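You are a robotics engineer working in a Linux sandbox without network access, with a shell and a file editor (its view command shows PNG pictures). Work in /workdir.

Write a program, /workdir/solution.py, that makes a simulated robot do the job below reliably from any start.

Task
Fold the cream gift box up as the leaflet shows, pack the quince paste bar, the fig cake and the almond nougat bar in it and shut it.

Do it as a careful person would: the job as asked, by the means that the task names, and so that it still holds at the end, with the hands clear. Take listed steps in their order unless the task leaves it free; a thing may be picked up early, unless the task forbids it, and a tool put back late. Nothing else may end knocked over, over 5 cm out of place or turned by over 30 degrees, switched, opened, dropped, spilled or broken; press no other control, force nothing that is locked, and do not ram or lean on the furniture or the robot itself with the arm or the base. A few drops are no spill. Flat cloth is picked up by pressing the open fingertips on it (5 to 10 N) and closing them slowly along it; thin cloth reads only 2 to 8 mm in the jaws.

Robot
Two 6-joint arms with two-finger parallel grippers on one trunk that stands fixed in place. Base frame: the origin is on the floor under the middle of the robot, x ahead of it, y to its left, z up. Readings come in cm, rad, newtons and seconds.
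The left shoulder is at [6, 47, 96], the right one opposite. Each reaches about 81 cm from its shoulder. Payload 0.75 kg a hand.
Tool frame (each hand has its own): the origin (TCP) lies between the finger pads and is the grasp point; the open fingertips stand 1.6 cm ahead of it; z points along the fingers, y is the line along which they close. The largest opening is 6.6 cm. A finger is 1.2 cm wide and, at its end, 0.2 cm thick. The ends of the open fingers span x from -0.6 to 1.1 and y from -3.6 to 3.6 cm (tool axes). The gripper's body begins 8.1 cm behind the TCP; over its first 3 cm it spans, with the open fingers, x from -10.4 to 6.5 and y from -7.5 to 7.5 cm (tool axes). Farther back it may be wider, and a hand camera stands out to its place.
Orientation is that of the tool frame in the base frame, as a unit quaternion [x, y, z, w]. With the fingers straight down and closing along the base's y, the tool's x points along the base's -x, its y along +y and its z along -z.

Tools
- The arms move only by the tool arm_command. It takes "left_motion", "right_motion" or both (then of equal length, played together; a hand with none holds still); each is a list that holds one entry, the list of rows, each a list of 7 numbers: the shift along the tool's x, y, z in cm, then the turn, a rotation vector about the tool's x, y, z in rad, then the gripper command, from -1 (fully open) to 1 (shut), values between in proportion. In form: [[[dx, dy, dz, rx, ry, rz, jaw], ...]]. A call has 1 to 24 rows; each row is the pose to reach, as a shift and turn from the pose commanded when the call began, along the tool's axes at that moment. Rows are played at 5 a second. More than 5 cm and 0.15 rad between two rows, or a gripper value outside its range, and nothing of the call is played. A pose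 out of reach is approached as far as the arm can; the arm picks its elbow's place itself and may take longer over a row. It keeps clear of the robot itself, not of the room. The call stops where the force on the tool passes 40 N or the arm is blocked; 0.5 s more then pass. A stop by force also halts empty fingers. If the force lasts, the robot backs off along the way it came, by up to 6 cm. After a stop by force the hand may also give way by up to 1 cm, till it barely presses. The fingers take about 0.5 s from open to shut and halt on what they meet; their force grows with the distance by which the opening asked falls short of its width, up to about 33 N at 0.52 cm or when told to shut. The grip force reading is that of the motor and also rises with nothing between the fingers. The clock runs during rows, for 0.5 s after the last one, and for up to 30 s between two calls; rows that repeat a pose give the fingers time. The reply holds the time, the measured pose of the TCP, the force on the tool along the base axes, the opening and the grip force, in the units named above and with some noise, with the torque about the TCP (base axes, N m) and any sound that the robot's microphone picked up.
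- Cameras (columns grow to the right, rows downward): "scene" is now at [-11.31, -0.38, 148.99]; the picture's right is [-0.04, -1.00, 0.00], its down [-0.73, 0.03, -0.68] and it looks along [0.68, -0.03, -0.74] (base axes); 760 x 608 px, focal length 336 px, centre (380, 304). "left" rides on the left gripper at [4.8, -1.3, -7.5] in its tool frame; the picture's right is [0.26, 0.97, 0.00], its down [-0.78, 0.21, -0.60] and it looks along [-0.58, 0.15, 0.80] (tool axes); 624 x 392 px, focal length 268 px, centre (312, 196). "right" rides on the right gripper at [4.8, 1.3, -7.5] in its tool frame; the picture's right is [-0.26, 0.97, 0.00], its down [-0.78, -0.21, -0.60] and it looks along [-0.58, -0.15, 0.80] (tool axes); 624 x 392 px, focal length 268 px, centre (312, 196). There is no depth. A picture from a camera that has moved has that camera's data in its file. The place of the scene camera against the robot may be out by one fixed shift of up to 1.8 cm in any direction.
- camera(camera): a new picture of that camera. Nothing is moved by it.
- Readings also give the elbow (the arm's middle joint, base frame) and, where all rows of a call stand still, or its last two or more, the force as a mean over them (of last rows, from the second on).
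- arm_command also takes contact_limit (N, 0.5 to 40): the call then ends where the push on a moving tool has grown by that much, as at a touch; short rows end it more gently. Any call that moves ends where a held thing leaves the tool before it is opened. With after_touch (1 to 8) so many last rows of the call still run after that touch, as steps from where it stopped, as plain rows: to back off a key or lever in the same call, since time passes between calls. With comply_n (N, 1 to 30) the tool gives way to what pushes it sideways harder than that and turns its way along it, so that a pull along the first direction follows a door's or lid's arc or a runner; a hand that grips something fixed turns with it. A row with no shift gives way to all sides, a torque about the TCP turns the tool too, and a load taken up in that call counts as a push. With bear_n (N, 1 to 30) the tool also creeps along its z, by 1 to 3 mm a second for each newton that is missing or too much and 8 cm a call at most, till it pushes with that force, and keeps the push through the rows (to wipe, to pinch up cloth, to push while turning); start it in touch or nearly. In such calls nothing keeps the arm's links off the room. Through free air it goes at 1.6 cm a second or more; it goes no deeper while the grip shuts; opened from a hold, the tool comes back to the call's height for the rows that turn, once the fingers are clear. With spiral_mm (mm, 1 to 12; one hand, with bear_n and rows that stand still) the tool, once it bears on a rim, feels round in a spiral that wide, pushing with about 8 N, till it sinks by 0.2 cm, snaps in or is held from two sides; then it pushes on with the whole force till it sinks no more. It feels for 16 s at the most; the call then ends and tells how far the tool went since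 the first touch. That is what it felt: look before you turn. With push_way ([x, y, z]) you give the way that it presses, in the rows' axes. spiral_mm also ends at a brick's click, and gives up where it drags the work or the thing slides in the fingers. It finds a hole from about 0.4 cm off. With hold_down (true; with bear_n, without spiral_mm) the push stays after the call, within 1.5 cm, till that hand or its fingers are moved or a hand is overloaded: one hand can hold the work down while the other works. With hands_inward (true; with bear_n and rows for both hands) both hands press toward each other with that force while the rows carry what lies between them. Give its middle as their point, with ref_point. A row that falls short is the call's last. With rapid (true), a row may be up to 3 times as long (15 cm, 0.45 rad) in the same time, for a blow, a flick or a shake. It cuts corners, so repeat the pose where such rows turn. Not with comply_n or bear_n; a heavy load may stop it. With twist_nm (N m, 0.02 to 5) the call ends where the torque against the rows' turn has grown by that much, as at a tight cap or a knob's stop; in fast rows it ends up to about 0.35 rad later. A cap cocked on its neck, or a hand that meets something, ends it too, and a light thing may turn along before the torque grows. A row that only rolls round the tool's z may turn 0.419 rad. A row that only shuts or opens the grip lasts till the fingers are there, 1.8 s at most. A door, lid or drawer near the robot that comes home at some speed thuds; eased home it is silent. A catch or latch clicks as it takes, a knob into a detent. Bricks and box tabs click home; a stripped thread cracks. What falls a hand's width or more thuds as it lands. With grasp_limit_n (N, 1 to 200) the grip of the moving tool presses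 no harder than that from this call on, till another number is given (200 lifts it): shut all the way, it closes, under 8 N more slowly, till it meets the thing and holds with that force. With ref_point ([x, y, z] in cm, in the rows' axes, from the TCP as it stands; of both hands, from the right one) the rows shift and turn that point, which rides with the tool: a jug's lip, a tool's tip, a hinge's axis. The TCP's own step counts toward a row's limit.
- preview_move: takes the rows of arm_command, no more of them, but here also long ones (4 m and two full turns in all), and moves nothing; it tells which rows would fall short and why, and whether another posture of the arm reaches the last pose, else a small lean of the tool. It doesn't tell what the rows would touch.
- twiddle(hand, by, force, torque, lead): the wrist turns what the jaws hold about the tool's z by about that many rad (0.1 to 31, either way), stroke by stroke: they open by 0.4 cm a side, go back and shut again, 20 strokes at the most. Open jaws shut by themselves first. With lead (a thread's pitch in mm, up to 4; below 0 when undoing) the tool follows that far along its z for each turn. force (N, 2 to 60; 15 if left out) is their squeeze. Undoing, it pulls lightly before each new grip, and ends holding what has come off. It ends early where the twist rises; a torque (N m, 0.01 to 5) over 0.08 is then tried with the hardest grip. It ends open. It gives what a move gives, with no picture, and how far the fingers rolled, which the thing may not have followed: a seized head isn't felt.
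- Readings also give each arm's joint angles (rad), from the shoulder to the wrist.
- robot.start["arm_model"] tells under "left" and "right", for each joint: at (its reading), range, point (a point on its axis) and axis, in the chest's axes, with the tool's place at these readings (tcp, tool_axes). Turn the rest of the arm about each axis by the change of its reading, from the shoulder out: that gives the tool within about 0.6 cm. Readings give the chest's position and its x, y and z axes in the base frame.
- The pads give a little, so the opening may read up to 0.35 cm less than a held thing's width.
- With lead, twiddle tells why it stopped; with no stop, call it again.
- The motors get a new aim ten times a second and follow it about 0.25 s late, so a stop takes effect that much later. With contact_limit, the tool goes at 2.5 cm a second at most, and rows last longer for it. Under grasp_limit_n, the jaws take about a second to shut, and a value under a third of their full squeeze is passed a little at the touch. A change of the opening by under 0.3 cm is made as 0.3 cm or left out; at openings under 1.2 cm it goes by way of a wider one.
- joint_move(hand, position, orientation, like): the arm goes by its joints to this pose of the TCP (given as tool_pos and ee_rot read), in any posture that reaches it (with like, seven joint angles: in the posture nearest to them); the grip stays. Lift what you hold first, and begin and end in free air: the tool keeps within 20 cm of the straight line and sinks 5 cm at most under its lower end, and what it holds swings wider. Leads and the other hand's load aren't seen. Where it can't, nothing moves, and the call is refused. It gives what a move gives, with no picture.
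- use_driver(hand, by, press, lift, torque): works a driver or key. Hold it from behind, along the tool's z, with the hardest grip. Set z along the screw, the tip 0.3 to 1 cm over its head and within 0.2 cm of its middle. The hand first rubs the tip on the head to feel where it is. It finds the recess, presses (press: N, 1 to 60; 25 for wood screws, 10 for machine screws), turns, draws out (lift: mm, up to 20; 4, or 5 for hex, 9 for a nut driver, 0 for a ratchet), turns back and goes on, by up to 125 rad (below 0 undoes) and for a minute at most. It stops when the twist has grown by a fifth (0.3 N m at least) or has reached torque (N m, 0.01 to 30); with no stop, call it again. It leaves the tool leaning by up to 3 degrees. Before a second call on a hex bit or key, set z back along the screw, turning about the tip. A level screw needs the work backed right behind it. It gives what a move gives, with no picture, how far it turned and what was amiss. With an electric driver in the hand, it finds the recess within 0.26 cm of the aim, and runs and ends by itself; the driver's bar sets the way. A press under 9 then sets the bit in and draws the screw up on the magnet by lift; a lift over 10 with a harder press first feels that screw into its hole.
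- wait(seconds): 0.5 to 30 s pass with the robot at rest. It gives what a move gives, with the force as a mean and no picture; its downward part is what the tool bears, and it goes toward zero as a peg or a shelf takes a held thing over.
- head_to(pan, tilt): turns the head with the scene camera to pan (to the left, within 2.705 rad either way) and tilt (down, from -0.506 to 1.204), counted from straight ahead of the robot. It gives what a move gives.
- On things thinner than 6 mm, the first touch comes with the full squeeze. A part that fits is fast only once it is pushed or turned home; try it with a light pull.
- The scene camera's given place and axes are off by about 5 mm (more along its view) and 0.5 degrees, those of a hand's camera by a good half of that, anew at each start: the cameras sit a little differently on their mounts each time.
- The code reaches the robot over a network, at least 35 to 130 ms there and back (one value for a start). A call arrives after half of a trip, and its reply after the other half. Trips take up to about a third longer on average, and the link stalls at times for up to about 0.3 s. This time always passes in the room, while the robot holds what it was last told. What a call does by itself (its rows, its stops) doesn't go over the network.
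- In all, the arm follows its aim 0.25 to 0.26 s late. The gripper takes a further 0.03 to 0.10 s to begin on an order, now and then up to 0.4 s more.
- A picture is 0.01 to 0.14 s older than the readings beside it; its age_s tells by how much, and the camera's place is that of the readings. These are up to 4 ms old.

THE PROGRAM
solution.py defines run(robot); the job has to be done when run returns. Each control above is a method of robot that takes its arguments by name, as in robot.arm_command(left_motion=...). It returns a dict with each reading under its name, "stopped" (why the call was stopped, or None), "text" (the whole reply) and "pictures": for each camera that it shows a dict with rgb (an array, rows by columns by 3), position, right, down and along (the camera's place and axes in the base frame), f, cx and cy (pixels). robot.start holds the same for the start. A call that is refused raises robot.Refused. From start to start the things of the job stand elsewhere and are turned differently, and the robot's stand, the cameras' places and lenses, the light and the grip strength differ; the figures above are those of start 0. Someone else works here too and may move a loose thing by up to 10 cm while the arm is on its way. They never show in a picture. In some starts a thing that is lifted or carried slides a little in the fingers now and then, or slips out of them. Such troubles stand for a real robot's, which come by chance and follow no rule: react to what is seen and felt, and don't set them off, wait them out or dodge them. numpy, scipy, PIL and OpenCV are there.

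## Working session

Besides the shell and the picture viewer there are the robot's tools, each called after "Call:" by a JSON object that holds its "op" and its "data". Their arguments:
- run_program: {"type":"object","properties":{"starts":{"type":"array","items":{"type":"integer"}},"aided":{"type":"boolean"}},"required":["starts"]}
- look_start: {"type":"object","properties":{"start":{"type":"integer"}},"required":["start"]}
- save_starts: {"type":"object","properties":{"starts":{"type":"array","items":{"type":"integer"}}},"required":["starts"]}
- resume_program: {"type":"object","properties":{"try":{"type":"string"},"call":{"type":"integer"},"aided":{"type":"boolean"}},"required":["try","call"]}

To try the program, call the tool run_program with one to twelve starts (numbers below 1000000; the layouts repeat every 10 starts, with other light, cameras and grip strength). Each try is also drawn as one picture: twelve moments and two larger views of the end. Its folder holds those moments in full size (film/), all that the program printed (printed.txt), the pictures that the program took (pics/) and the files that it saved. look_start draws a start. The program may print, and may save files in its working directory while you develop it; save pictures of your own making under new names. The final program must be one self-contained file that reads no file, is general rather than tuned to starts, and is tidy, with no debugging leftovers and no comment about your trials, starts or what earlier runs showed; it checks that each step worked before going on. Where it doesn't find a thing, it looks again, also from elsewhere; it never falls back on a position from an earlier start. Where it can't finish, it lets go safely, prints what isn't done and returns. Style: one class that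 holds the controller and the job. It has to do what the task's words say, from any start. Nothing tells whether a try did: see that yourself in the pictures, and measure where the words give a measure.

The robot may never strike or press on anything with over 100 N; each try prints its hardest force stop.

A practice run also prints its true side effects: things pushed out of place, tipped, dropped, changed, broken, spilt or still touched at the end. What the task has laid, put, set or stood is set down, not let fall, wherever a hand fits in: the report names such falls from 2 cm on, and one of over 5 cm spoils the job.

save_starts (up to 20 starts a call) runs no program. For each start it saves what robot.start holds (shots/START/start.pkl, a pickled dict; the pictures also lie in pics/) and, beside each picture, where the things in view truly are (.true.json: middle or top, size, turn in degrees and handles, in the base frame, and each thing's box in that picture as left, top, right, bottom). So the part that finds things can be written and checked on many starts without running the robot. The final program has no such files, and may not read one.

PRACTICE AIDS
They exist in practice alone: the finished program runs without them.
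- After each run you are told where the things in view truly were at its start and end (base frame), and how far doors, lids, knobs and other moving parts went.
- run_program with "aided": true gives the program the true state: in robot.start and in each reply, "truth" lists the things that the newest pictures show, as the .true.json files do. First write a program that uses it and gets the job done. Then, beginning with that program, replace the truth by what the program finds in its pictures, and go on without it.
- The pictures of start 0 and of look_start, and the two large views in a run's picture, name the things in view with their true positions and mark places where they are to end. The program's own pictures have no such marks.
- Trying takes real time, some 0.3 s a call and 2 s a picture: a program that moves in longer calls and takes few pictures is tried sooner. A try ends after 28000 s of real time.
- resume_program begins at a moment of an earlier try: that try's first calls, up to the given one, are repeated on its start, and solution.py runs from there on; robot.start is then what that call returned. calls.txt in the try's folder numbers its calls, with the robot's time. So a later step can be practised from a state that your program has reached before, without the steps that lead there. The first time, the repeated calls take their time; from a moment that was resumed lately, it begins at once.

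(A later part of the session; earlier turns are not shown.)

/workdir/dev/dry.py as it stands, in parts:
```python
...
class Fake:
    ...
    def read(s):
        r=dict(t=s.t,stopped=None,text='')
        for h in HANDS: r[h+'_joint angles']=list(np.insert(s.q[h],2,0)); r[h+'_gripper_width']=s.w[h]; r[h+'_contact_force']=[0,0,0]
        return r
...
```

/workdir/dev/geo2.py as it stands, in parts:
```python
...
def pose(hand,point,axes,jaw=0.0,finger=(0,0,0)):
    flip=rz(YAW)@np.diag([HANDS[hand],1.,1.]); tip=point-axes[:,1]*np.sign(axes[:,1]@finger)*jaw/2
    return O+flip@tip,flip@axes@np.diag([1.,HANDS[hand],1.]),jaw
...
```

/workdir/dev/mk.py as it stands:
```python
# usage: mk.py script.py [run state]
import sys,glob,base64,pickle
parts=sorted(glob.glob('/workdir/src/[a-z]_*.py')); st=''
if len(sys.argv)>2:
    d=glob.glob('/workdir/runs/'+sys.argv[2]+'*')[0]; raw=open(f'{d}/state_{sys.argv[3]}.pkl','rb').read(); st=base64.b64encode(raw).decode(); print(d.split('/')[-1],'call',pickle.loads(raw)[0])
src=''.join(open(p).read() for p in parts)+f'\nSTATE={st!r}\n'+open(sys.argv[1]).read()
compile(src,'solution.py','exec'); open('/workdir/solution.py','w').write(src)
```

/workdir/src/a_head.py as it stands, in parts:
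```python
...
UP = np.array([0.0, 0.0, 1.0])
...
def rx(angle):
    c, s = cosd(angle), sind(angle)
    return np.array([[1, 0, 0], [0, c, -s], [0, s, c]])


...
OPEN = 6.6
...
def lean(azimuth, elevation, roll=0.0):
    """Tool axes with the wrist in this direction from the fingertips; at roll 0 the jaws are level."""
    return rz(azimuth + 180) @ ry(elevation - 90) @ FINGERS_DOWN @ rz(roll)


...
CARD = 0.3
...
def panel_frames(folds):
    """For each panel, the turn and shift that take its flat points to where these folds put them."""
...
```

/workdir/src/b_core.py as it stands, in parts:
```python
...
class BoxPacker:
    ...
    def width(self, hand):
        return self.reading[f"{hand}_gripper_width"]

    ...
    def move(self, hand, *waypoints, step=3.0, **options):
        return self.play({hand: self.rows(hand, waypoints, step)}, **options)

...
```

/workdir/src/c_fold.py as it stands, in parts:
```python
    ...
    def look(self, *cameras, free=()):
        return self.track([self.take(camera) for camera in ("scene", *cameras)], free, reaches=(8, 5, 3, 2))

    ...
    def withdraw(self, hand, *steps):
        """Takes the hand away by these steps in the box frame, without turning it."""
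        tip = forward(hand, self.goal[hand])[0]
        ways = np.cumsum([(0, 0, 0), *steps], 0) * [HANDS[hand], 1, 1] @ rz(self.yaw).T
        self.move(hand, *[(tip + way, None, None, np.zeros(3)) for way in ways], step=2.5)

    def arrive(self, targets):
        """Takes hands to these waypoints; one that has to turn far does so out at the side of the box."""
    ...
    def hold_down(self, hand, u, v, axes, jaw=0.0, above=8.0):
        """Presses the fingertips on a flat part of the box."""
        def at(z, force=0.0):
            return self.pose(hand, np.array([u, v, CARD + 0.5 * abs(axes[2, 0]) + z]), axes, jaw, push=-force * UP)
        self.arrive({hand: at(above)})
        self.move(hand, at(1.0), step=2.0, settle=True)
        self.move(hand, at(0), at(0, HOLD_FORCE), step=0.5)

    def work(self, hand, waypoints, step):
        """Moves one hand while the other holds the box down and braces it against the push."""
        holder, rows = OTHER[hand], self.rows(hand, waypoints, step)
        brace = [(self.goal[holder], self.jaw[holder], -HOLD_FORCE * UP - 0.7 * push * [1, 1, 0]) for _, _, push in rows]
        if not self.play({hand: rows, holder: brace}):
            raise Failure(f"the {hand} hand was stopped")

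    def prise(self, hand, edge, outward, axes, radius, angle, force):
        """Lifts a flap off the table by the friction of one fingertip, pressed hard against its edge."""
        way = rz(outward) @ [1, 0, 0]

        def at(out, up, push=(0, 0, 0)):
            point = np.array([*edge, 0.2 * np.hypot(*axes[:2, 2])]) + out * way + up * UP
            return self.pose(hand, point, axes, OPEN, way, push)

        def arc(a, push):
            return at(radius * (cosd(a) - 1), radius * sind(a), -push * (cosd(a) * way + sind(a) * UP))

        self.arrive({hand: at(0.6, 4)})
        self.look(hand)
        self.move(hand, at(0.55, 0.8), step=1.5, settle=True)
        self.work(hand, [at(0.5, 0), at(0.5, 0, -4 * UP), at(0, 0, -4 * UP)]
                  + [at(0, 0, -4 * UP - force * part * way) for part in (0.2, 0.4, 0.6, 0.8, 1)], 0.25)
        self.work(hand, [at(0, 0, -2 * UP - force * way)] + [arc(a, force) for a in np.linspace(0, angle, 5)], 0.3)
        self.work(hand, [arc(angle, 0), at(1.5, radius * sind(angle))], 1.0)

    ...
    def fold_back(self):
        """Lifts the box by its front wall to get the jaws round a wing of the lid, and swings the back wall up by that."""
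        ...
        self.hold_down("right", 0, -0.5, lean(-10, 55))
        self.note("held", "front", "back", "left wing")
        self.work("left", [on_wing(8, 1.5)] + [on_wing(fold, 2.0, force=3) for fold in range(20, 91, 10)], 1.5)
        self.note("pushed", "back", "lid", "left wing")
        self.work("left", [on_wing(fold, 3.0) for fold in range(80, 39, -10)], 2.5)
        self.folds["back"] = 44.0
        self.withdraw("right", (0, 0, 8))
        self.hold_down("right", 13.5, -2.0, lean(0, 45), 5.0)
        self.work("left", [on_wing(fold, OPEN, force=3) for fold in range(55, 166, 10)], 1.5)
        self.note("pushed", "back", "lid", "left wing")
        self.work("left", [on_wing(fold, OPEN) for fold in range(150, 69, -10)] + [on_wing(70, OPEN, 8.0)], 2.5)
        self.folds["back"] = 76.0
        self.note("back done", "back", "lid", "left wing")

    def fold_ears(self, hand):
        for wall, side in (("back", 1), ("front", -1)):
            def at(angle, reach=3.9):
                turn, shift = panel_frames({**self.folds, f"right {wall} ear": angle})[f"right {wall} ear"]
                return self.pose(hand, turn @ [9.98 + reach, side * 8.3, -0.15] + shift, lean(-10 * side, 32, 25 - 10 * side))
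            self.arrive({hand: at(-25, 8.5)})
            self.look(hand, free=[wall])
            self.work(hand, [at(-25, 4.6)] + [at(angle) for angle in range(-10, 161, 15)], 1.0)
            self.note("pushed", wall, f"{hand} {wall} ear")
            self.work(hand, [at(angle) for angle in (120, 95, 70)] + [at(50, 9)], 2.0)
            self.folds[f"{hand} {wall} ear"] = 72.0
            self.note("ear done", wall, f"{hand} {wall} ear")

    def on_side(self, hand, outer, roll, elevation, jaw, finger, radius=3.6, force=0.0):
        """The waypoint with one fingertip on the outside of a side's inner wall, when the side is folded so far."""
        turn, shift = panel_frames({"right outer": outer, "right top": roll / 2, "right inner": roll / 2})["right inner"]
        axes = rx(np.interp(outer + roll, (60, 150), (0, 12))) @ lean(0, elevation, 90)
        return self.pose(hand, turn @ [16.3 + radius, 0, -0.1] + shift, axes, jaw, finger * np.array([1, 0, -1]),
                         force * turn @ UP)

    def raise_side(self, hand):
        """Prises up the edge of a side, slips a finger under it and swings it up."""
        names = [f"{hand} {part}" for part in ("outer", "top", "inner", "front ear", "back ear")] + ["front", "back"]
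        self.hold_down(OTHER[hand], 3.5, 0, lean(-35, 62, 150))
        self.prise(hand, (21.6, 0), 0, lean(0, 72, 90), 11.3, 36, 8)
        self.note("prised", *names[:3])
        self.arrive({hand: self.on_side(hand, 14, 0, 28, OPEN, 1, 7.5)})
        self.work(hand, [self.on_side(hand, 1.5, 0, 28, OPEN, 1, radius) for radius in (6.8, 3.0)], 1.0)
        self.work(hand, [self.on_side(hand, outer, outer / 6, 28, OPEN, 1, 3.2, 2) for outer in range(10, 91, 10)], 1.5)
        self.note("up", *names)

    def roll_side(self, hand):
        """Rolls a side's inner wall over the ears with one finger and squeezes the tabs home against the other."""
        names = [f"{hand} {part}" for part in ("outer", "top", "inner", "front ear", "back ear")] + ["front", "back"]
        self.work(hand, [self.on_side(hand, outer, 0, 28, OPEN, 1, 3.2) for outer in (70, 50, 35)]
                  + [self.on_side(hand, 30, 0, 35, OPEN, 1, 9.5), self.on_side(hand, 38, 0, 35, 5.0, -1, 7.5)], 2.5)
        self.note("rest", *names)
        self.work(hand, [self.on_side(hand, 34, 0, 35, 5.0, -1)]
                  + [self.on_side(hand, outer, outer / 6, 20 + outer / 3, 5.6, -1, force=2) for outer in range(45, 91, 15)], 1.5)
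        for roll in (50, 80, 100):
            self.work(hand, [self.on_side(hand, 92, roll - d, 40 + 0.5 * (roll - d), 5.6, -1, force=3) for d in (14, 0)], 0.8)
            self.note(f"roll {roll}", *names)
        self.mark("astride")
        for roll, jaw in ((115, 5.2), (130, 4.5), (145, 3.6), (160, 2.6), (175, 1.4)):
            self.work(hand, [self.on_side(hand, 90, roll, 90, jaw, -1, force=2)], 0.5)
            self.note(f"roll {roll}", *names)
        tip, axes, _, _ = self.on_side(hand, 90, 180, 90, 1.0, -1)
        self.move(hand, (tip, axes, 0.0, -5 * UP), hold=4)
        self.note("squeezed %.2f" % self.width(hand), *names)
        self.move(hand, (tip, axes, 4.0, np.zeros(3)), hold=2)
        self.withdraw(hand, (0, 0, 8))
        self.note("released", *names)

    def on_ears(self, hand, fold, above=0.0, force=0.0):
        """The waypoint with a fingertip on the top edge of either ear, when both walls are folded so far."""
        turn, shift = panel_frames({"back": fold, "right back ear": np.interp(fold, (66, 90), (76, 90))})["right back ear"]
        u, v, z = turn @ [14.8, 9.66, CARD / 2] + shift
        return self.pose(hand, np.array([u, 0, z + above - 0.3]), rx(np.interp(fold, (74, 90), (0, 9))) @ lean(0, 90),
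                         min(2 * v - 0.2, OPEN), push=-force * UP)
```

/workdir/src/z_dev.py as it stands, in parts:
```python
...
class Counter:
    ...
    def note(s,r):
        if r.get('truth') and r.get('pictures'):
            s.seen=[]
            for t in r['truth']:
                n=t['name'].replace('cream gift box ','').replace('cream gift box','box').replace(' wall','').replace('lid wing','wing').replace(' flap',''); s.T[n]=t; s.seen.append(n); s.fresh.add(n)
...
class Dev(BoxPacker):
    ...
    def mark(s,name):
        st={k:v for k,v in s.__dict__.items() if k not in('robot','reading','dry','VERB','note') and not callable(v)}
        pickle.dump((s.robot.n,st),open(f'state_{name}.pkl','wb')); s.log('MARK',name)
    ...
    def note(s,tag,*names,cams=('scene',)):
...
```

View /workdir/v/b.png

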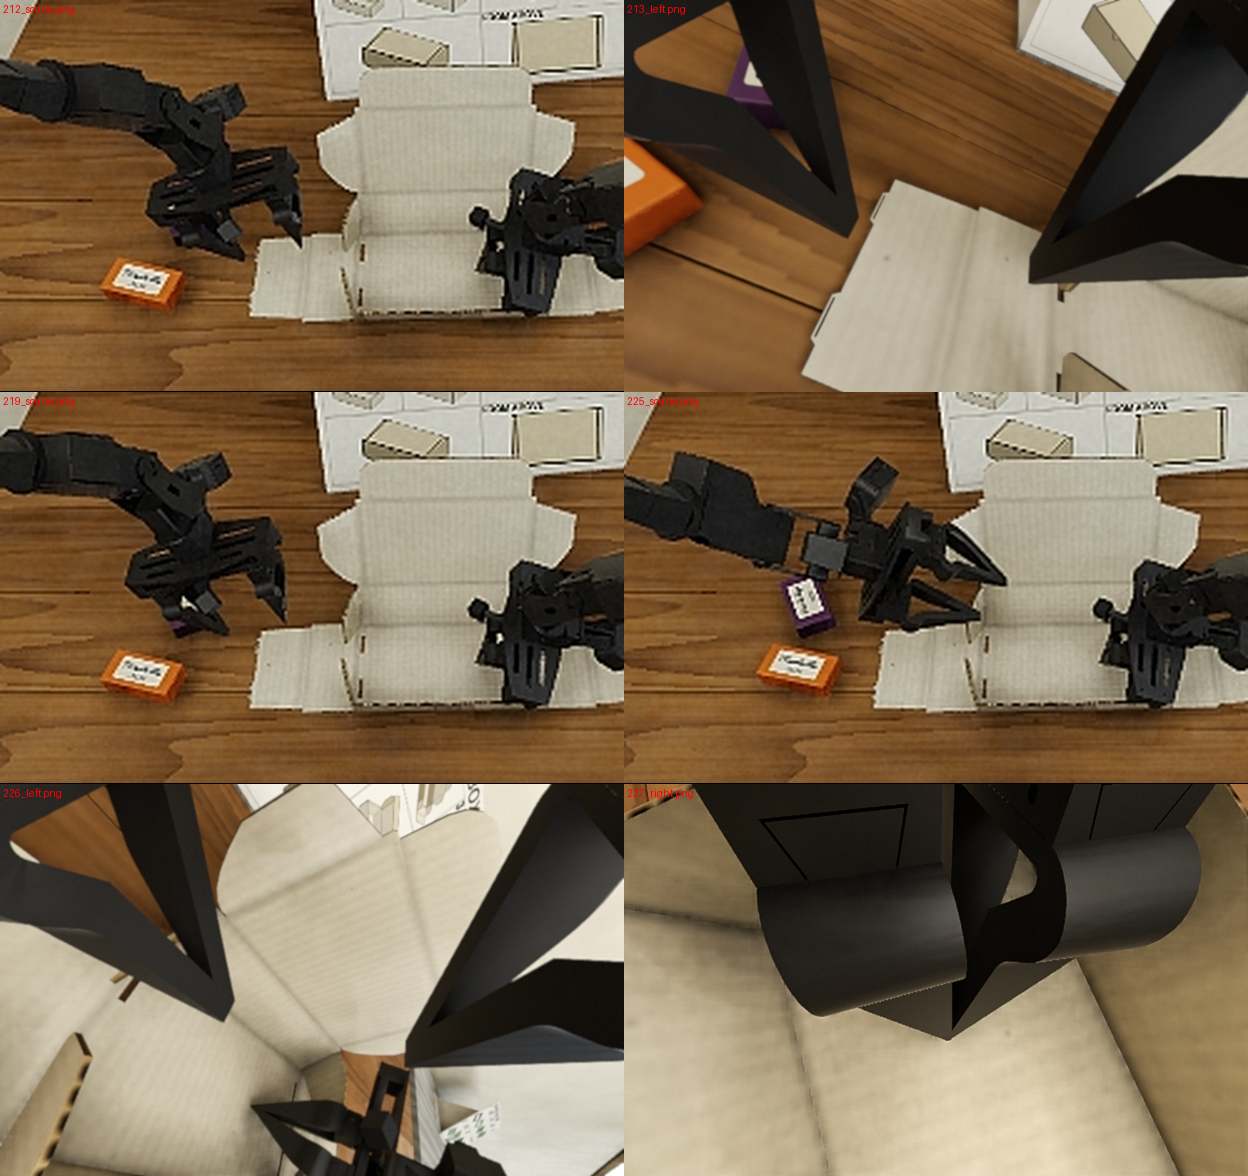

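```bash
cd /workdir && python3 - <<'EOF'
p='src/c_fold.py'; s=open(p).read()
s=s.replace("for fold in range(55, 166, 10)], 1.5)","for fold in range(56, 157, 10)], 1.5)").replace("for fold in range(150, 69, -10)]","for fold in range(140, 69, -10)]")
s=s.replace('self.folds["back"] = 76.0','self.folds.update({"back": 72.0, "front": 70.0, "left wing": 18.0})')
s=s.replace("""                return self.pose(hand, turn @ [9.98 + reach, side * 8.3, -0.15] + shift, lean(-10 * side, 32, 25 - 10 * side))""",
"""                point = [9.98 + reach, side * np.interp(angle, (40, 150), (8.9, 7.1)), -0.15]
                return self.pose(hand, turn @ point + shift, lean(-10 * side, 34, 25 - 10 * side))""")
s=s.replace("self.look(hand, free=[wall])\n            self.work(hand, [at(-25, 4.6)] + [at(angle) for angle in range(-10, 161, 15)], 1.0)","self.look(hand)\n            self.work(hand, [at(-25, 4.6)] + [at(angle) for angle in range(-10, 156, 15)], 1.0)")
s=s.replace('self.folds[f"{hand} {wall} ear"] = 72.0','self.folds[f"{hand} {wall} ear"] = 75.0')
s=s.replace("self.prise(hand, (21.6, 0), 0, lean(0, 72, 90), 11.3, 36, 8)","self.prise(hand, (21.6, 0), 0, lean(0, 80, 90), 11.3, 32, 14)")
i=s.index("    def roll_side("); j=s.index("    def on_ears(")
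s=s[:i]+'''    def roll_side(self, hand):
        """Rolls a side's inner wall over the ears with one finger and squeezes the tabs home against the other."""
        names = [f"{hand} {part}" for part in ("outer", "top", "inner", "front ear", "back ear")] + ["front", "back"]
        self.move(hand, self.on_side(hand, 34, 0, 35, 5.0, -1, 4.2),
                  *[self.on_side(hand, outer, outer / 6, 20 + outer / 3, 5.6, -1, 4.2, 2) for outer in range(45, 91, 15)], step=1.5)
        self.note("up", *names)
        for roll in (50, 80, 105):
            self.move(hand, *[self.on_side(hand, 89, roll - d, 40 + 0.5 * min(roll - d, 100), 6.0, -1, 4.2, 5) for d in (14, 0)], step=0.8)
            self.note(f"roll {roll}", *names)
        self.mark("astride")
        for roll, jaw in ((120, 5.2), (135, 4.4), (150, 3.5), (165, 2.4), (175, 1.5)):
            self.move(hand, self.on_side(hand, 90, roll, 90, jaw, -1, 4.2, 2), step=0.5)
            self.note(f"roll {roll}", *names)
        tip, axes, _, _ = self.on_side(hand, 90, 180, 90, 1.0, -1, 4.0)
        self.move(hand, (tip, axes, 0.0, -5 * UP), hold=4)
        self.note("squeezed %.2f" % self.width(hand), *names)
        self.mark("squeezed")
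        self.move(hand, (tip, axes, 4.0, np.zeros(3)), hold=2)
        self.withdraw(hand, (0, 0, 8))
        self.note("released", *names)

'''+'''    def on_ears(self, hand, fold, above=0.0, force=0.0):
        """The waypoint with a fingertip on the top edge of either ear, when both walls are folded so far."""
        turn, shift = panel_frames({"back": fold, "right back ear": 75})["right back ear"]
        u, v, z = turn @ [14.3, 9.92, CARD / 2] + shift
        return self.pose(hand, np.array([u - 0.035 * force, 0, z + above - 0.3]), rx(np.interp(fold, (76, 90), (0, 8))) @ lean(0, 90),
                         min(2 * v - 0.2, OPEN), push=-force * UP)

    def press_ears(self, hand):
        """Holds the front and back walls upright by pressing a fingertip on the top edge of either ear."""
        names = ["front", "back", f"{hand} front ear", f"{hand} back ear"]
        self.arrive({hand: self.on_ears(hand, 68, 5)})
        self.look(hand)
        self.note("hover", *names, cams=[hand])
        self.move(hand, self.on_ears(hand, 68, 1.2), step=1.5, settle=True)
        self.move(hand, self.on_ears(hand, 68), self.on_ears(hand, 68, force=20), step=0.5)
        self.note("touch", *names, cams=[hand])
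        self.move(hand, *[self.on_ears(hand, fold, force=22) for fold in range(71, 93, 3)], hold=1)
        self.note("pressed", *names, cams=[hand])
        self.folds.update(front=90.0, back=89.0)
'''
open(p,'w').write(s)
EOF
cat > dev/s12.py <<'EOF'
def script(b):
    b.fold_back(); b.mark('back')
    b.fold_ears('left'); b.withdraw('right',(0,0,8)); b.hold_down('left',14,0,lean(0,45),OPEN); b.fold_ears('right'); b.mark('ears')
    b.withdraw('left',(0,0,8)); b.raise_side('left')
    L='left'
    b.work(L, [b.on_side(L, outer, 0, 28, OPEN, 1, 3.2) for outer in (70, 50, 35)] + [b.on_side(L, 30, 0, 35, OPEN, 1, 9.5), b.on_side(L, 34, 0, 35, 5.0, -1, 7.5)], 2.5)
    b.folds['left outer']=43
    b.withdraw('right',(0,0,9)); b.mark('up')
    b.press_ears('right'); b.mark('pressed')
    b.roll_side('left'); b.mark('rolled')
EOF
python3 dev/mk.py dev/s12.py 028 front && python3 dev/dry.py | cut -c1-220 | grep -v "fold_back\|prise"
```

```text
028_start7 call 90
#135 fold_ears 28 L.f-|left back ear:-0.5@5 L.f+|left back ear:-0.3@7 L.f+|left wing:0.6@27 L.rail|left wing:0.6@27
#145 fold_ears 28 L.f+|left front ear:-0.5@5 L.f-|left front ear:-0.4@7
#153 withdraw 8 R.f+|right front ear:-0.4@1 R.f-|right outer:-0.0@1 R.f+|right outer:-0.0@1
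#156 hold_down 6 L.f-|left outer:0.1@1 L.f+|left outer:0.1@1 L.f+|left top:0.6@1 L.f-|left top:0.6@1
#157 fold_ears/arrive 5 R.f+|right back ear:0.7@3
#159 fold_ears 28 R.f+|right back ear:-0.5@5 R.f-|right back ear:-0.3@7
#169 fold_ears 28 R.f-|right front ear:-0.5@7 R.f+|right front ear:-0.4@9 R.cam|right front ear:0.7@27
#177 withdraw 8 L.f+|left outer:0.1@1 L.f-|left outer:0.1@1 L.f-|left top:0.6@1 L.f+|left top:0.6@1
#198 raise_side 7 L.f+|left inner:-0.3@5
#212 press_ears 3 R.f+|right front ear:0.7@2 R.f-|right back ear:0.7@2
#213 press_ears 7 R.f+|right front ear:-0.2@3 R.f-|right back ear:-0.2@3
#217 press_ears 8 R.f+|right front ear:-0.1@7 R.f-|right back ear:-0.0@1
#221 roll_side 11 R.rail|lid:-0.2@1 R.rail|right wing:-0.2@1 R.rail|tuck:0.1@1 L.f-|left inner:0.0@3 L.f+|left inner:0.1@9
#225 roll_side 4 R.rail|lid:-0.2@1 R.rail|right wing:-0.2@1 R.rail|tuck:0.1@1
#229 roll_side 4 R.rail|lid:-0.2@1 R.rail|right wing:-0.2@1 R.rail|tuck:0.1@1 L.d405|tuck:-0.4@3
#233 roll_side 3 L.d405|tuck:-1.9@2 R.rail|lid:-0.2@1 R.rail|right wing:-0.2@1 R.rail|tuck:0.1@1 L.rail|R.d405:0.8@2 L.f+|left front ear:0.8@2
#237 roll_side 3 L.d405|tuck:-1.9@1 R.rail|lid:-0.2@1 R.rail|right wing:-0.2@1 R.rail|tuck:0.1@1 L.f+|left front ear:-0.0@2 L.d405|lid:-0.2@2
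#241 roll_side 3 L.d405|tuck:-2.0@2 L.d405|lid:-1.2@2 L.f+|left front ear:-0.3@1 L.d405|left wing:-0.6@2 R.rail|lid:-0.2@1 R.rail|right wing:-0.2@1
#245 roll_side 2 L.d405|lid:-2.0@1 L.d405|tuck:-2.0@1 L.d405|left wing:-1.4@1 L.f+|left front ear:-0.6@1 L.f+|left back ear:-0.3@1 R.rail|lid:-0.2@1
#249 roll_side 2 L.d405|lid:-1.9@1 L.d405|left wing:-1.9@1 L.d405|tuck:-1.8@1 L.f+|left front ear:-0.6@1 L.f+|left back ear:-0.3@1 R.rail|lid:-0.2@1
#253 roll_side 1 L.d405|left wing:-2.1@0 L.d405|lid:-1.8@0 L.d405|tuck:-1.5@0 L.f+|left front ear:-0.6@0 L.f+|left back ear:-0.2@0 R.rail|lid:-0.2@0
#257 roll_side 2 L.d405|left wing:-2.0@1 L.d405|lid:-1.7@1 L.d405|tuck:-1.4@1 L.f+|left front ear:-0.3@1 R.rail|lid:-0.2@1 R.rail|right wing:-0.2@1
#261 roll_side 1 L.d405|left wing:-2.0@0 L.d405|lid:-1.7@0 L.d405|tuck:-1.4@0 L.f+|left outer:-0.2@0 R.rail|lid:-0.2@0 R.rail|right wing:-0.2@0
#262 roll_side/withdraw 5 L.d405|tuck:-1.4@1 L.d405|lid:-0.6@1 R.rail|lid:-0.2@1 R.rail|right wing:-0.2@1 L.d405|left wing:-0.1@1 R.rail|tuck:0.1@1
dry ok, calls 175 time 184
```

```bash
cd /workdir && ls && ls src dev && wc -l src/* && cat src/a_head.py
```

```text
dev
pics
runs
shots
solution.py
src
start0
v
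dev:
base.py
base2.py
dat.py
dry.py
e1.py
e2.py
e3.py
e4.py
e4b.py
e5.py
e6.py
e7.py
e8.py
end.py
fing.pkl
geo.py
geo2.py
hand.py
last.sh
logs.sh
mk.py
mont.py
s1.py
s10.py
s11.py
s12.py
s2.py
s3.py
s4.py
s5.py
s6.py
s7.py
s8.py
s9.py
sc.py
stiff.py
t1.py
t10.py
t11.py
t12.py
t13.py
t14.py
t2.py
t3.py
t4.py
t5.py
t6.py
t7.py
t8.py
t9.py
tips.py
vis0.py

src:
a_head.py
b_core.py
c_fold.py
z_dev.py
  305 src/a_head.py
  396 src/b_core.py
  235 src/c_fold.py
   79 src/z_dev.py
 1015 total
"""Folds a roll-end gift box from its flat blank, packs three sweets in it and shuts it.

Lengths are in cm, angles in degrees (joint angles in rad), forces in N. The box frame has its
origin on the table under the middle of the box's floor, u to the right, v to the lid, z up.
"""
import itertools

import cv2
import numpy as np
from scipy.ndimage import gaussian_filter, map_coordinates
from scipy.optimize import least_squares
from scipy.spatial.transform import Rotation

HANDS = {"left": -1, "right": 1}
OTHER = {"left": "right", "right": "left"}
UP = np.array([0.0, 0.0, 1.0])


class Failure(Exception):
    """A step of the job could not be done."""


class OutOfReach(Failure):
    """An arm cannot take the pose asked of it."""


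def unit(v):
    return np.asarray(v, float) / np.linalg.norm(v)


def wrap(angle, period=360.0):
    return (angle + period / 2) % period - period / 2


def cosd(angle):
    return np.cos(np.radians(angle))


def sind(angle):
    return np.sin(np.radians(angle))


def rx(angle):
    c, s = cosd(angle), sind(angle)
    return np.array([[1, 0, 0], [0, c, -s], [0, s, c]])


def ry(angle):
    c, s = cosd(angle), sind(angle)
    return np.array([[c, 0, s], [0, 1, 0], [-s, 0, c]])


def rz(angle):
    c, s = cosd(angle), sind(angle)
    return np.array([[c, -s, 0], [s, c, 0], [0, 0, 1]])


def from_rotvec(v):
    return cv2.Rodrigues(np.array(v, float))[0]


def to_rotvec(matrix):
    return Rotation.from_matrix(matrix).as_rotvec()


# ---------------------------------------------------------------------------------------- arms

SHOULDER = np.array([6.0, -47.0, 96.0])
MIRROR = np.diag([1.0, -1.0, 1.0])
FINGERS_DOWN = np.diag([-1.0, 1.0, -1.0])
FLANGE = np.array([[0.0, 0, 1], [0, 1, 0], [-1, 0, 0]])
TIP = np.array([0.36, 0.0, 1.6])  # midway between the fingertips, in the tool frame
OPEN = 6.6
JOINT_LAG = np.array([0.002, 0.0135, 0.007, 0.003, 0.003, 0.003])  # friction over stiffness
JOINT_SAG = np.array([0.0, 0.013, -0.006, 0.0, 0.005, 0.0])
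JOINT_STIFFNESS = np.array([85.0, 280.0, 270.0, 45.0, 100.0, 15.0])  # N m / rad


def lean(azimuth, elevation, roll=0.0):
    """Tool axes with the wrist in this direction from the fingertips; at roll 0 the jaws are level."""
    return rz(azimuth + 180) @ ry(elevation - 90) @ FINGERS_DOWN @ rz(roll)


def forward(hand, q):
    """Fingertip point and tool axes at these joint angles."""
    a = np.degrees(q)
    upper = rz(a[0]) @ ry(a[1])
    fore = upper @ ry(a[2] - 90)
    axes = fore @ rx(a[3]) @ ry(a[4]) @ rx(a[5]) @ FLANGE
    tip = SHOULDER + upper @ [6, 0, 30] + fore @ [30, 0, 0] + axes @ (TIP + [0, 0, 20])
    return (MIRROR @ tip, MIRROR @ axes @ MIRROR) if hand == "left" else (tip, axes)


def inverse(hand, tip, axes):
    """Joint angles for this fingertip point and these tool axes."""
    if hand == "left":
        tip, axes = MIRROR @ tip, MIRROR @ axes @ MIRROR
    wrist = tip - axes @ (TIP + [0, 0, 20]) - SHOULDER
    upper, fore, crook = np.hypot(6, 30), 30.0, np.arctan2(6, 30)
    if np.linalg.norm(wrist) > 59.9:
        raise OutOfReach(f"the {hand} arm is too short")
    bend = np.arccos((wrist @ wrist - upper ** 2 - fore ** 2) / (2 * upper * fore))
    waist = np.arctan2(wrist[1], wrist[0])
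    shoulder = (np.arctan2(np.hypot(*wrist[:2]), wrist[2]) - crook
                - np.arctan2(fore * np.sin(bend), upper + fore * np.cos(bend)))
    local = (rz(np.degrees(waist)) @ ry(np.degrees(shoulder + bend + crook) - 90)).T @ axes
    pitch = np.arccos(np.clip(local[0, 2], -1, 1))
    twist = np.arctan2(local[1, 2], -local[2, 2])
    jaws = (rx(np.degrees(twist)) @ ry(np.degrees(pitch))).T @ local[:, 1]
    roll = np.arctan2(jaws[2], jaws[1])
    if shoulder > 1.17 or not 0.1 < pitch < 2.12 or max(abs(twist), abs(roll)) > 2.95:
        raise OutOfReach(f"a joint of the {hand} arm is at its limit: {np.round([shoulder, twist, pitch, roll], 2)}")
    return np.array([waist, shoulder, bend + crook, twist, pitch, roll])


def yielding(hand, q, force):
    """How far the joints' aims must lead for the fingertips to push with this force."""
    if not force.any():
        return np.zeros(6)
    tip = forward(hand, q)[0]
    levers = np.array([forward(hand, q + 1e-5 * e)[0] - tip for e in np.eye(6)]) / 1e-3
    return levers @ force / JOINT_STIFFNESS


# ----------------------------------------------------------------------------------------- box

CARD = 0.3
HALF_DEPTH, HALF_WIDTH = 5.75, 10.33  # creases round the floor


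def both_halves(points):
    return points + [(-u, v) for u, v in points[::-1]]


def make_panels():
    """Each panel's parent, a point on its crease, the way outward from it, and its flat outline."""
    panels = {
        "floor": (None, (0, 0), (1, 0), both_halves([(10.33, -5.75), (10.33, 5.75)])),
        "front": ("floor", (0, -5.75), (0, -1), both_halves([(9.98, -11.05), (9.98, -5.75)])),
        "back": ("floor", (0, 5.75), (0, 1), both_halves([(9.98, 5.75), (9.98, 11.03)])),
        "lid": ("back", (0, 11.03), (0, 1), both_halves([(9.2, 11.03), (9.2, 22.2)])),
        "tuck": ("lid", (0, 22.2), (0, 1), both_halves([(8.85, 22.2), (8.85, 25.2), (8.3, 26.4), (7.0, 26.95)])),
    }
    ear = [(9.98, 5.95), (15.0, 5.95), (15.5, 6.2), (15.5, 9.3), (12.8, 10.7), (9.98, 10.95)]
    for hand, side in HANDS.items():
        for name, parent, outline in (
                ("front ear", "front", [(u, -v) for u, v in ear]),
                ("back ear", "back", ear),
                ("outer", "floor", [(10.33, -5.75), (15.64, -5.75), (15.64, 5.75), (10.33, 5.75)]),
                ("top", f"{hand} outer", [(15.64, -5.6), (16.3, -5.6), (16.3, 5.6), (15.64, 5.6)]),
                ("inner", f"{hand} top", [(16.3, -5.45), (21.6, -5.3), (21.6, 5.3), (16.3, 5.45)]),
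                ("wing", "lid", [(9.2, 11.1), (11.2, 12.2), (13.0, 14.6), (13.8, 17.2), (13.8, 20.3), (9.2, 21.6)])):
            panels[f"{hand} {name}"] = (parent, (side * outline[0][0], 0), (side, 0),
                                        [(side * u, v) for u, v in outline])
    return {name: (parent, np.array([*point, CARD / 2]), np.array([*way, 0.0]),
                   np.array([(u, v, CARD / 2) for u, v in outline]))
            for name, (parent, point, way, outline) in panels.items()}


PANELS = make_panels()


def panel_frames(folds):
    """For each panel, the turn and shift that take its flat points to where these folds put them."""
    frames = {None: (np.eye(3), np.zeros(3))}
    for name, (parent, point, way, _) in PANELS.items():
        turn, shift = frames[parent]
        fold = from_rotvec(np.array([way[1], -way[0], 0]) * np.radians(folds.get(name, 0.0)))
        frames[name] = (turn @ fold, shift + turn @ (point - fold @ point))
    return frames


def rim_samples(outline, spacing=0.4):
    """Points along a convex outline, with the edge's direction and its outward normal at each."""
    rows = []
    for a, b in zip(outline, np.roll(outline, -1, 0)):
        count = int(np.linalg.norm(b - a) / spacing)
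        normal = np.cross(unit(b - a), UP)
        normal *= np.sign(normal @ (a - outline.mean(0)))
        rows += [(a + (b - a) * (k + 0.5) / count, unit(b - a), normal) for k in range(count)]
    return np.array(rows)


RIMS = {name: rim_samples(panel[3]) for name, panel in PANELS.items()}
RIM_OWNER = np.concatenate([np.full(len(rim), k) for k, rim in enumerate(RIMS.values())])
RIM = np.concatenate(list(RIMS.values()))


def folded(folds, points, owners):
    """Flat points of the blank, each on the panel with that number, after folding."""
    frames = panel_frames(folds)
    turns = np.array([frames[name][0] for name in PANELS])
    shifts = np.array([frames[name][1] for name in PANELS])
    return np.einsum("nij,nj->ni", turns[owners], points) + shifts[owners]


# ------------------------------------------------------------------------------------ pictures

# outlines of the two fingertips as the right hand's camera sees them, in the tool frame
FINGER_OUTLINES = np.array([[(0.6, 4.15, 1.62), (0.88, 3.3, 1.62), (-0.16, 3.3, 1.62), (-1.21, 3.68, 1.62)],
                            [(0.6, -4.37, 1.62), (0.88, -3.3, 1.62), (-0.16, -3.3, 1.62), (-1.3, -4.04, 1.62)]])


def project(view, pose, points):
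    """Pixels of these points for a camera at this pose (position, axes); nan behind the camera."""
    d = (points - pose[0]) @ pose[1]
    depth = np.where(d[..., 2:] > 1.0, d[..., 2:], np.nan)
    return view["centre"] + view["f"] * d[..., :2] / depth


def sample(image, pixels):
    pixels = np.nan_to_num(pixels, nan=-9.0)
    return map_coordinates(image, [pixels[..., 1], pixels[..., 0]], order=1, cval=0.0)


def silhouette(view, pose, folds):
    """Mask of the pixels that the card covers."""
    mask = np.zeros(view["blue"].shape, np.uint8)
    frames = panel_frames(folds)
    for name, panel in PANELS.items():
        turn, shift = frames[name]
        corners = np.concatenate([panel[3] + CARD / 2 * UP, panel[3] - CARD / 2 * UP]) @ turn.T + shift
        pixels = project(view, pose, corners)
        if np.isfinite(pixels).all():
            cv2.fillConvexPoly(mask, cv2.convexHull(np.int32(pixels * 16)), 1, shift=4)
    return mask


def match_rim(view, pose, folds, reach):
    """Finds the card's edge against the table within reach pixels of where it is expected.

    Returns the flat points that were found, their panels, their pixels and the edge's normals.
    """
    def seen(points):
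        return project(view, pose, folded(folds, points, RIM_OWNER))

    middle = seen(RIM[:, 0])
    normal = (seen(RIM[:, 0] + 0.05 * RIM[:, 1]) - middle)[:, ::-1] * [1, -1]
    normal /= np.linalg.norm(normal, axis=1, keepdims=True) + 1e-9
    normal *= np.sign(((seen(RIM[:, 0] + 0.05 * RIM[:, 2]) - middle) * normal).sum(1))[:, None]
    face = np.sign(((seen(RIM[:, 0] + 0.05 * UP) - middle) * normal).sum(1))
    points = RIM[:, 0] + np.nan_to_num(face)[:, None] * CARD / 2 * UP
    pixels = seen(points)
    covered = silhouette(view, pose, folds).astype(np.float32)
    keep = np.isfinite(pixels + normal).all(1)
    keep &= (sample(covered, pixels + 2 * normal) < 0.3) & (sample(covered, pixels + 4 * normal) < 0.3)
    points, owners, pixels, normal = points[keep], RIM_OWNER[keep], pixels[keep], normal[keep]

    steps = np.arange(-reach - 3, reach + 3.1, 0.5)
    line = pixels[:, None] + normal[:, None] * steps[:, None]
    blue, card, wood = (sample(view[key], line) for key in ("blue", "card", "wood"))
    drop = (blue[:, 4:-8] - blue[:, 8:-4]) * (card[:, :-12] > 0.5) * (wood[:, 12:] > 0.5)
    best = np.argmax(drop * np.exp(-0.5 * (steps[6:-6] / reach) ** 2), 1).clip(1, drop.shape[1] - 2)
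    before, peak, after = (drop[np.arange(len(best)), best + k] for k in (-1, 0, 1))
    offset = steps[6:-6][best] + 0.5 * np.clip(0.5 * (before - after) / np.minimum(before - 2 * peak + after, -1e-3), -1, 1)
    good = peak > 14
    return points[good], owners[good], (pixels + normal * offset[:, None])[good], normal[good]


def align(views, state, spread, reaches):
    """Fits the parameters x so that the card's outline lies on its edges in all the views.

    state(x) gives the cameras' poses in the box frame and the folds; spread is how far each
    parameter may well be from zero. Returns x, its covariance and the number of edge points that fit.
    """
    x = np.zeros(len(spread))
    prior = np.diag(1 / np.square(spread))
    information, fitting = prior, 0
    for reach in reaches:
        poses, folds = state(x)
        matches = [match_rim(view, pose, folds, reach) for view, pose in zip(views, poses)]

        def errors(y):
            poses, folds = state(y)
            return np.nan_to_num(np.concatenate([
                ((project(view, pose, folded(folds, points, owners)) - pixels) * normal).sum(1)
                for view, pose, (points, owners, pixels, normal) in zip(views, poses, matches)]))

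        error = errors(x)
        slopes = np.column_stack([(errors(x + 1e-3 * s * e) - error) / (1e-3 * s)
                                  for s, e in zip(spread, np.eye(len(x)))])
        for _ in range(5):
            weight = 0.2 / ((0.2 * reach) ** 2 + error ** 2)
            information = slopes.T @ (slopes * weight[:, None]) + prior
            step = -np.linalg.solve(information, slopes.T @ (weight * error) + prior @ x)
            x, error = x + step, error + slopes @ step
        fitting = int((abs(error) < 1.0).sum())
    return x, np.linalg.inv(information), fitting


def find_finger(view, pixels):
    """How far a fingertip's outline lies in the picture from these pixels."""
    points, normals = [], []
    for a, b in zip(pixels, pixels[1:]):
        normal = unit((b - a)[::-1] * [1, -1])
        normals += [normal * np.sign(normal @ (a - pixels.mean(0)))] * 12
        points += list(a + (b - a) * np.linspace(0.1, 0.9, 12)[:, None])
    points, normals = np.array(points), np.array(normals)
    shift = np.zeros(2)
    for span, step in ((24, 1.0), (1.2, 0.15)):
        grid = shift + np.array(list(itertools.product(np.arange(-span, span + 0.01, step), repeat=2)))
        inside, outside = (sample(view["red"], grid[:, None] + points + k * normals) for k in (-1, 1))
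        dark = sample(view["red"], grid[:, None] + points - 4 * normals) < 70
        shift = grid[np.argmax((np.sqrt((outside - inside).clip(0)) * dark).sum(1))]
    return shift
```

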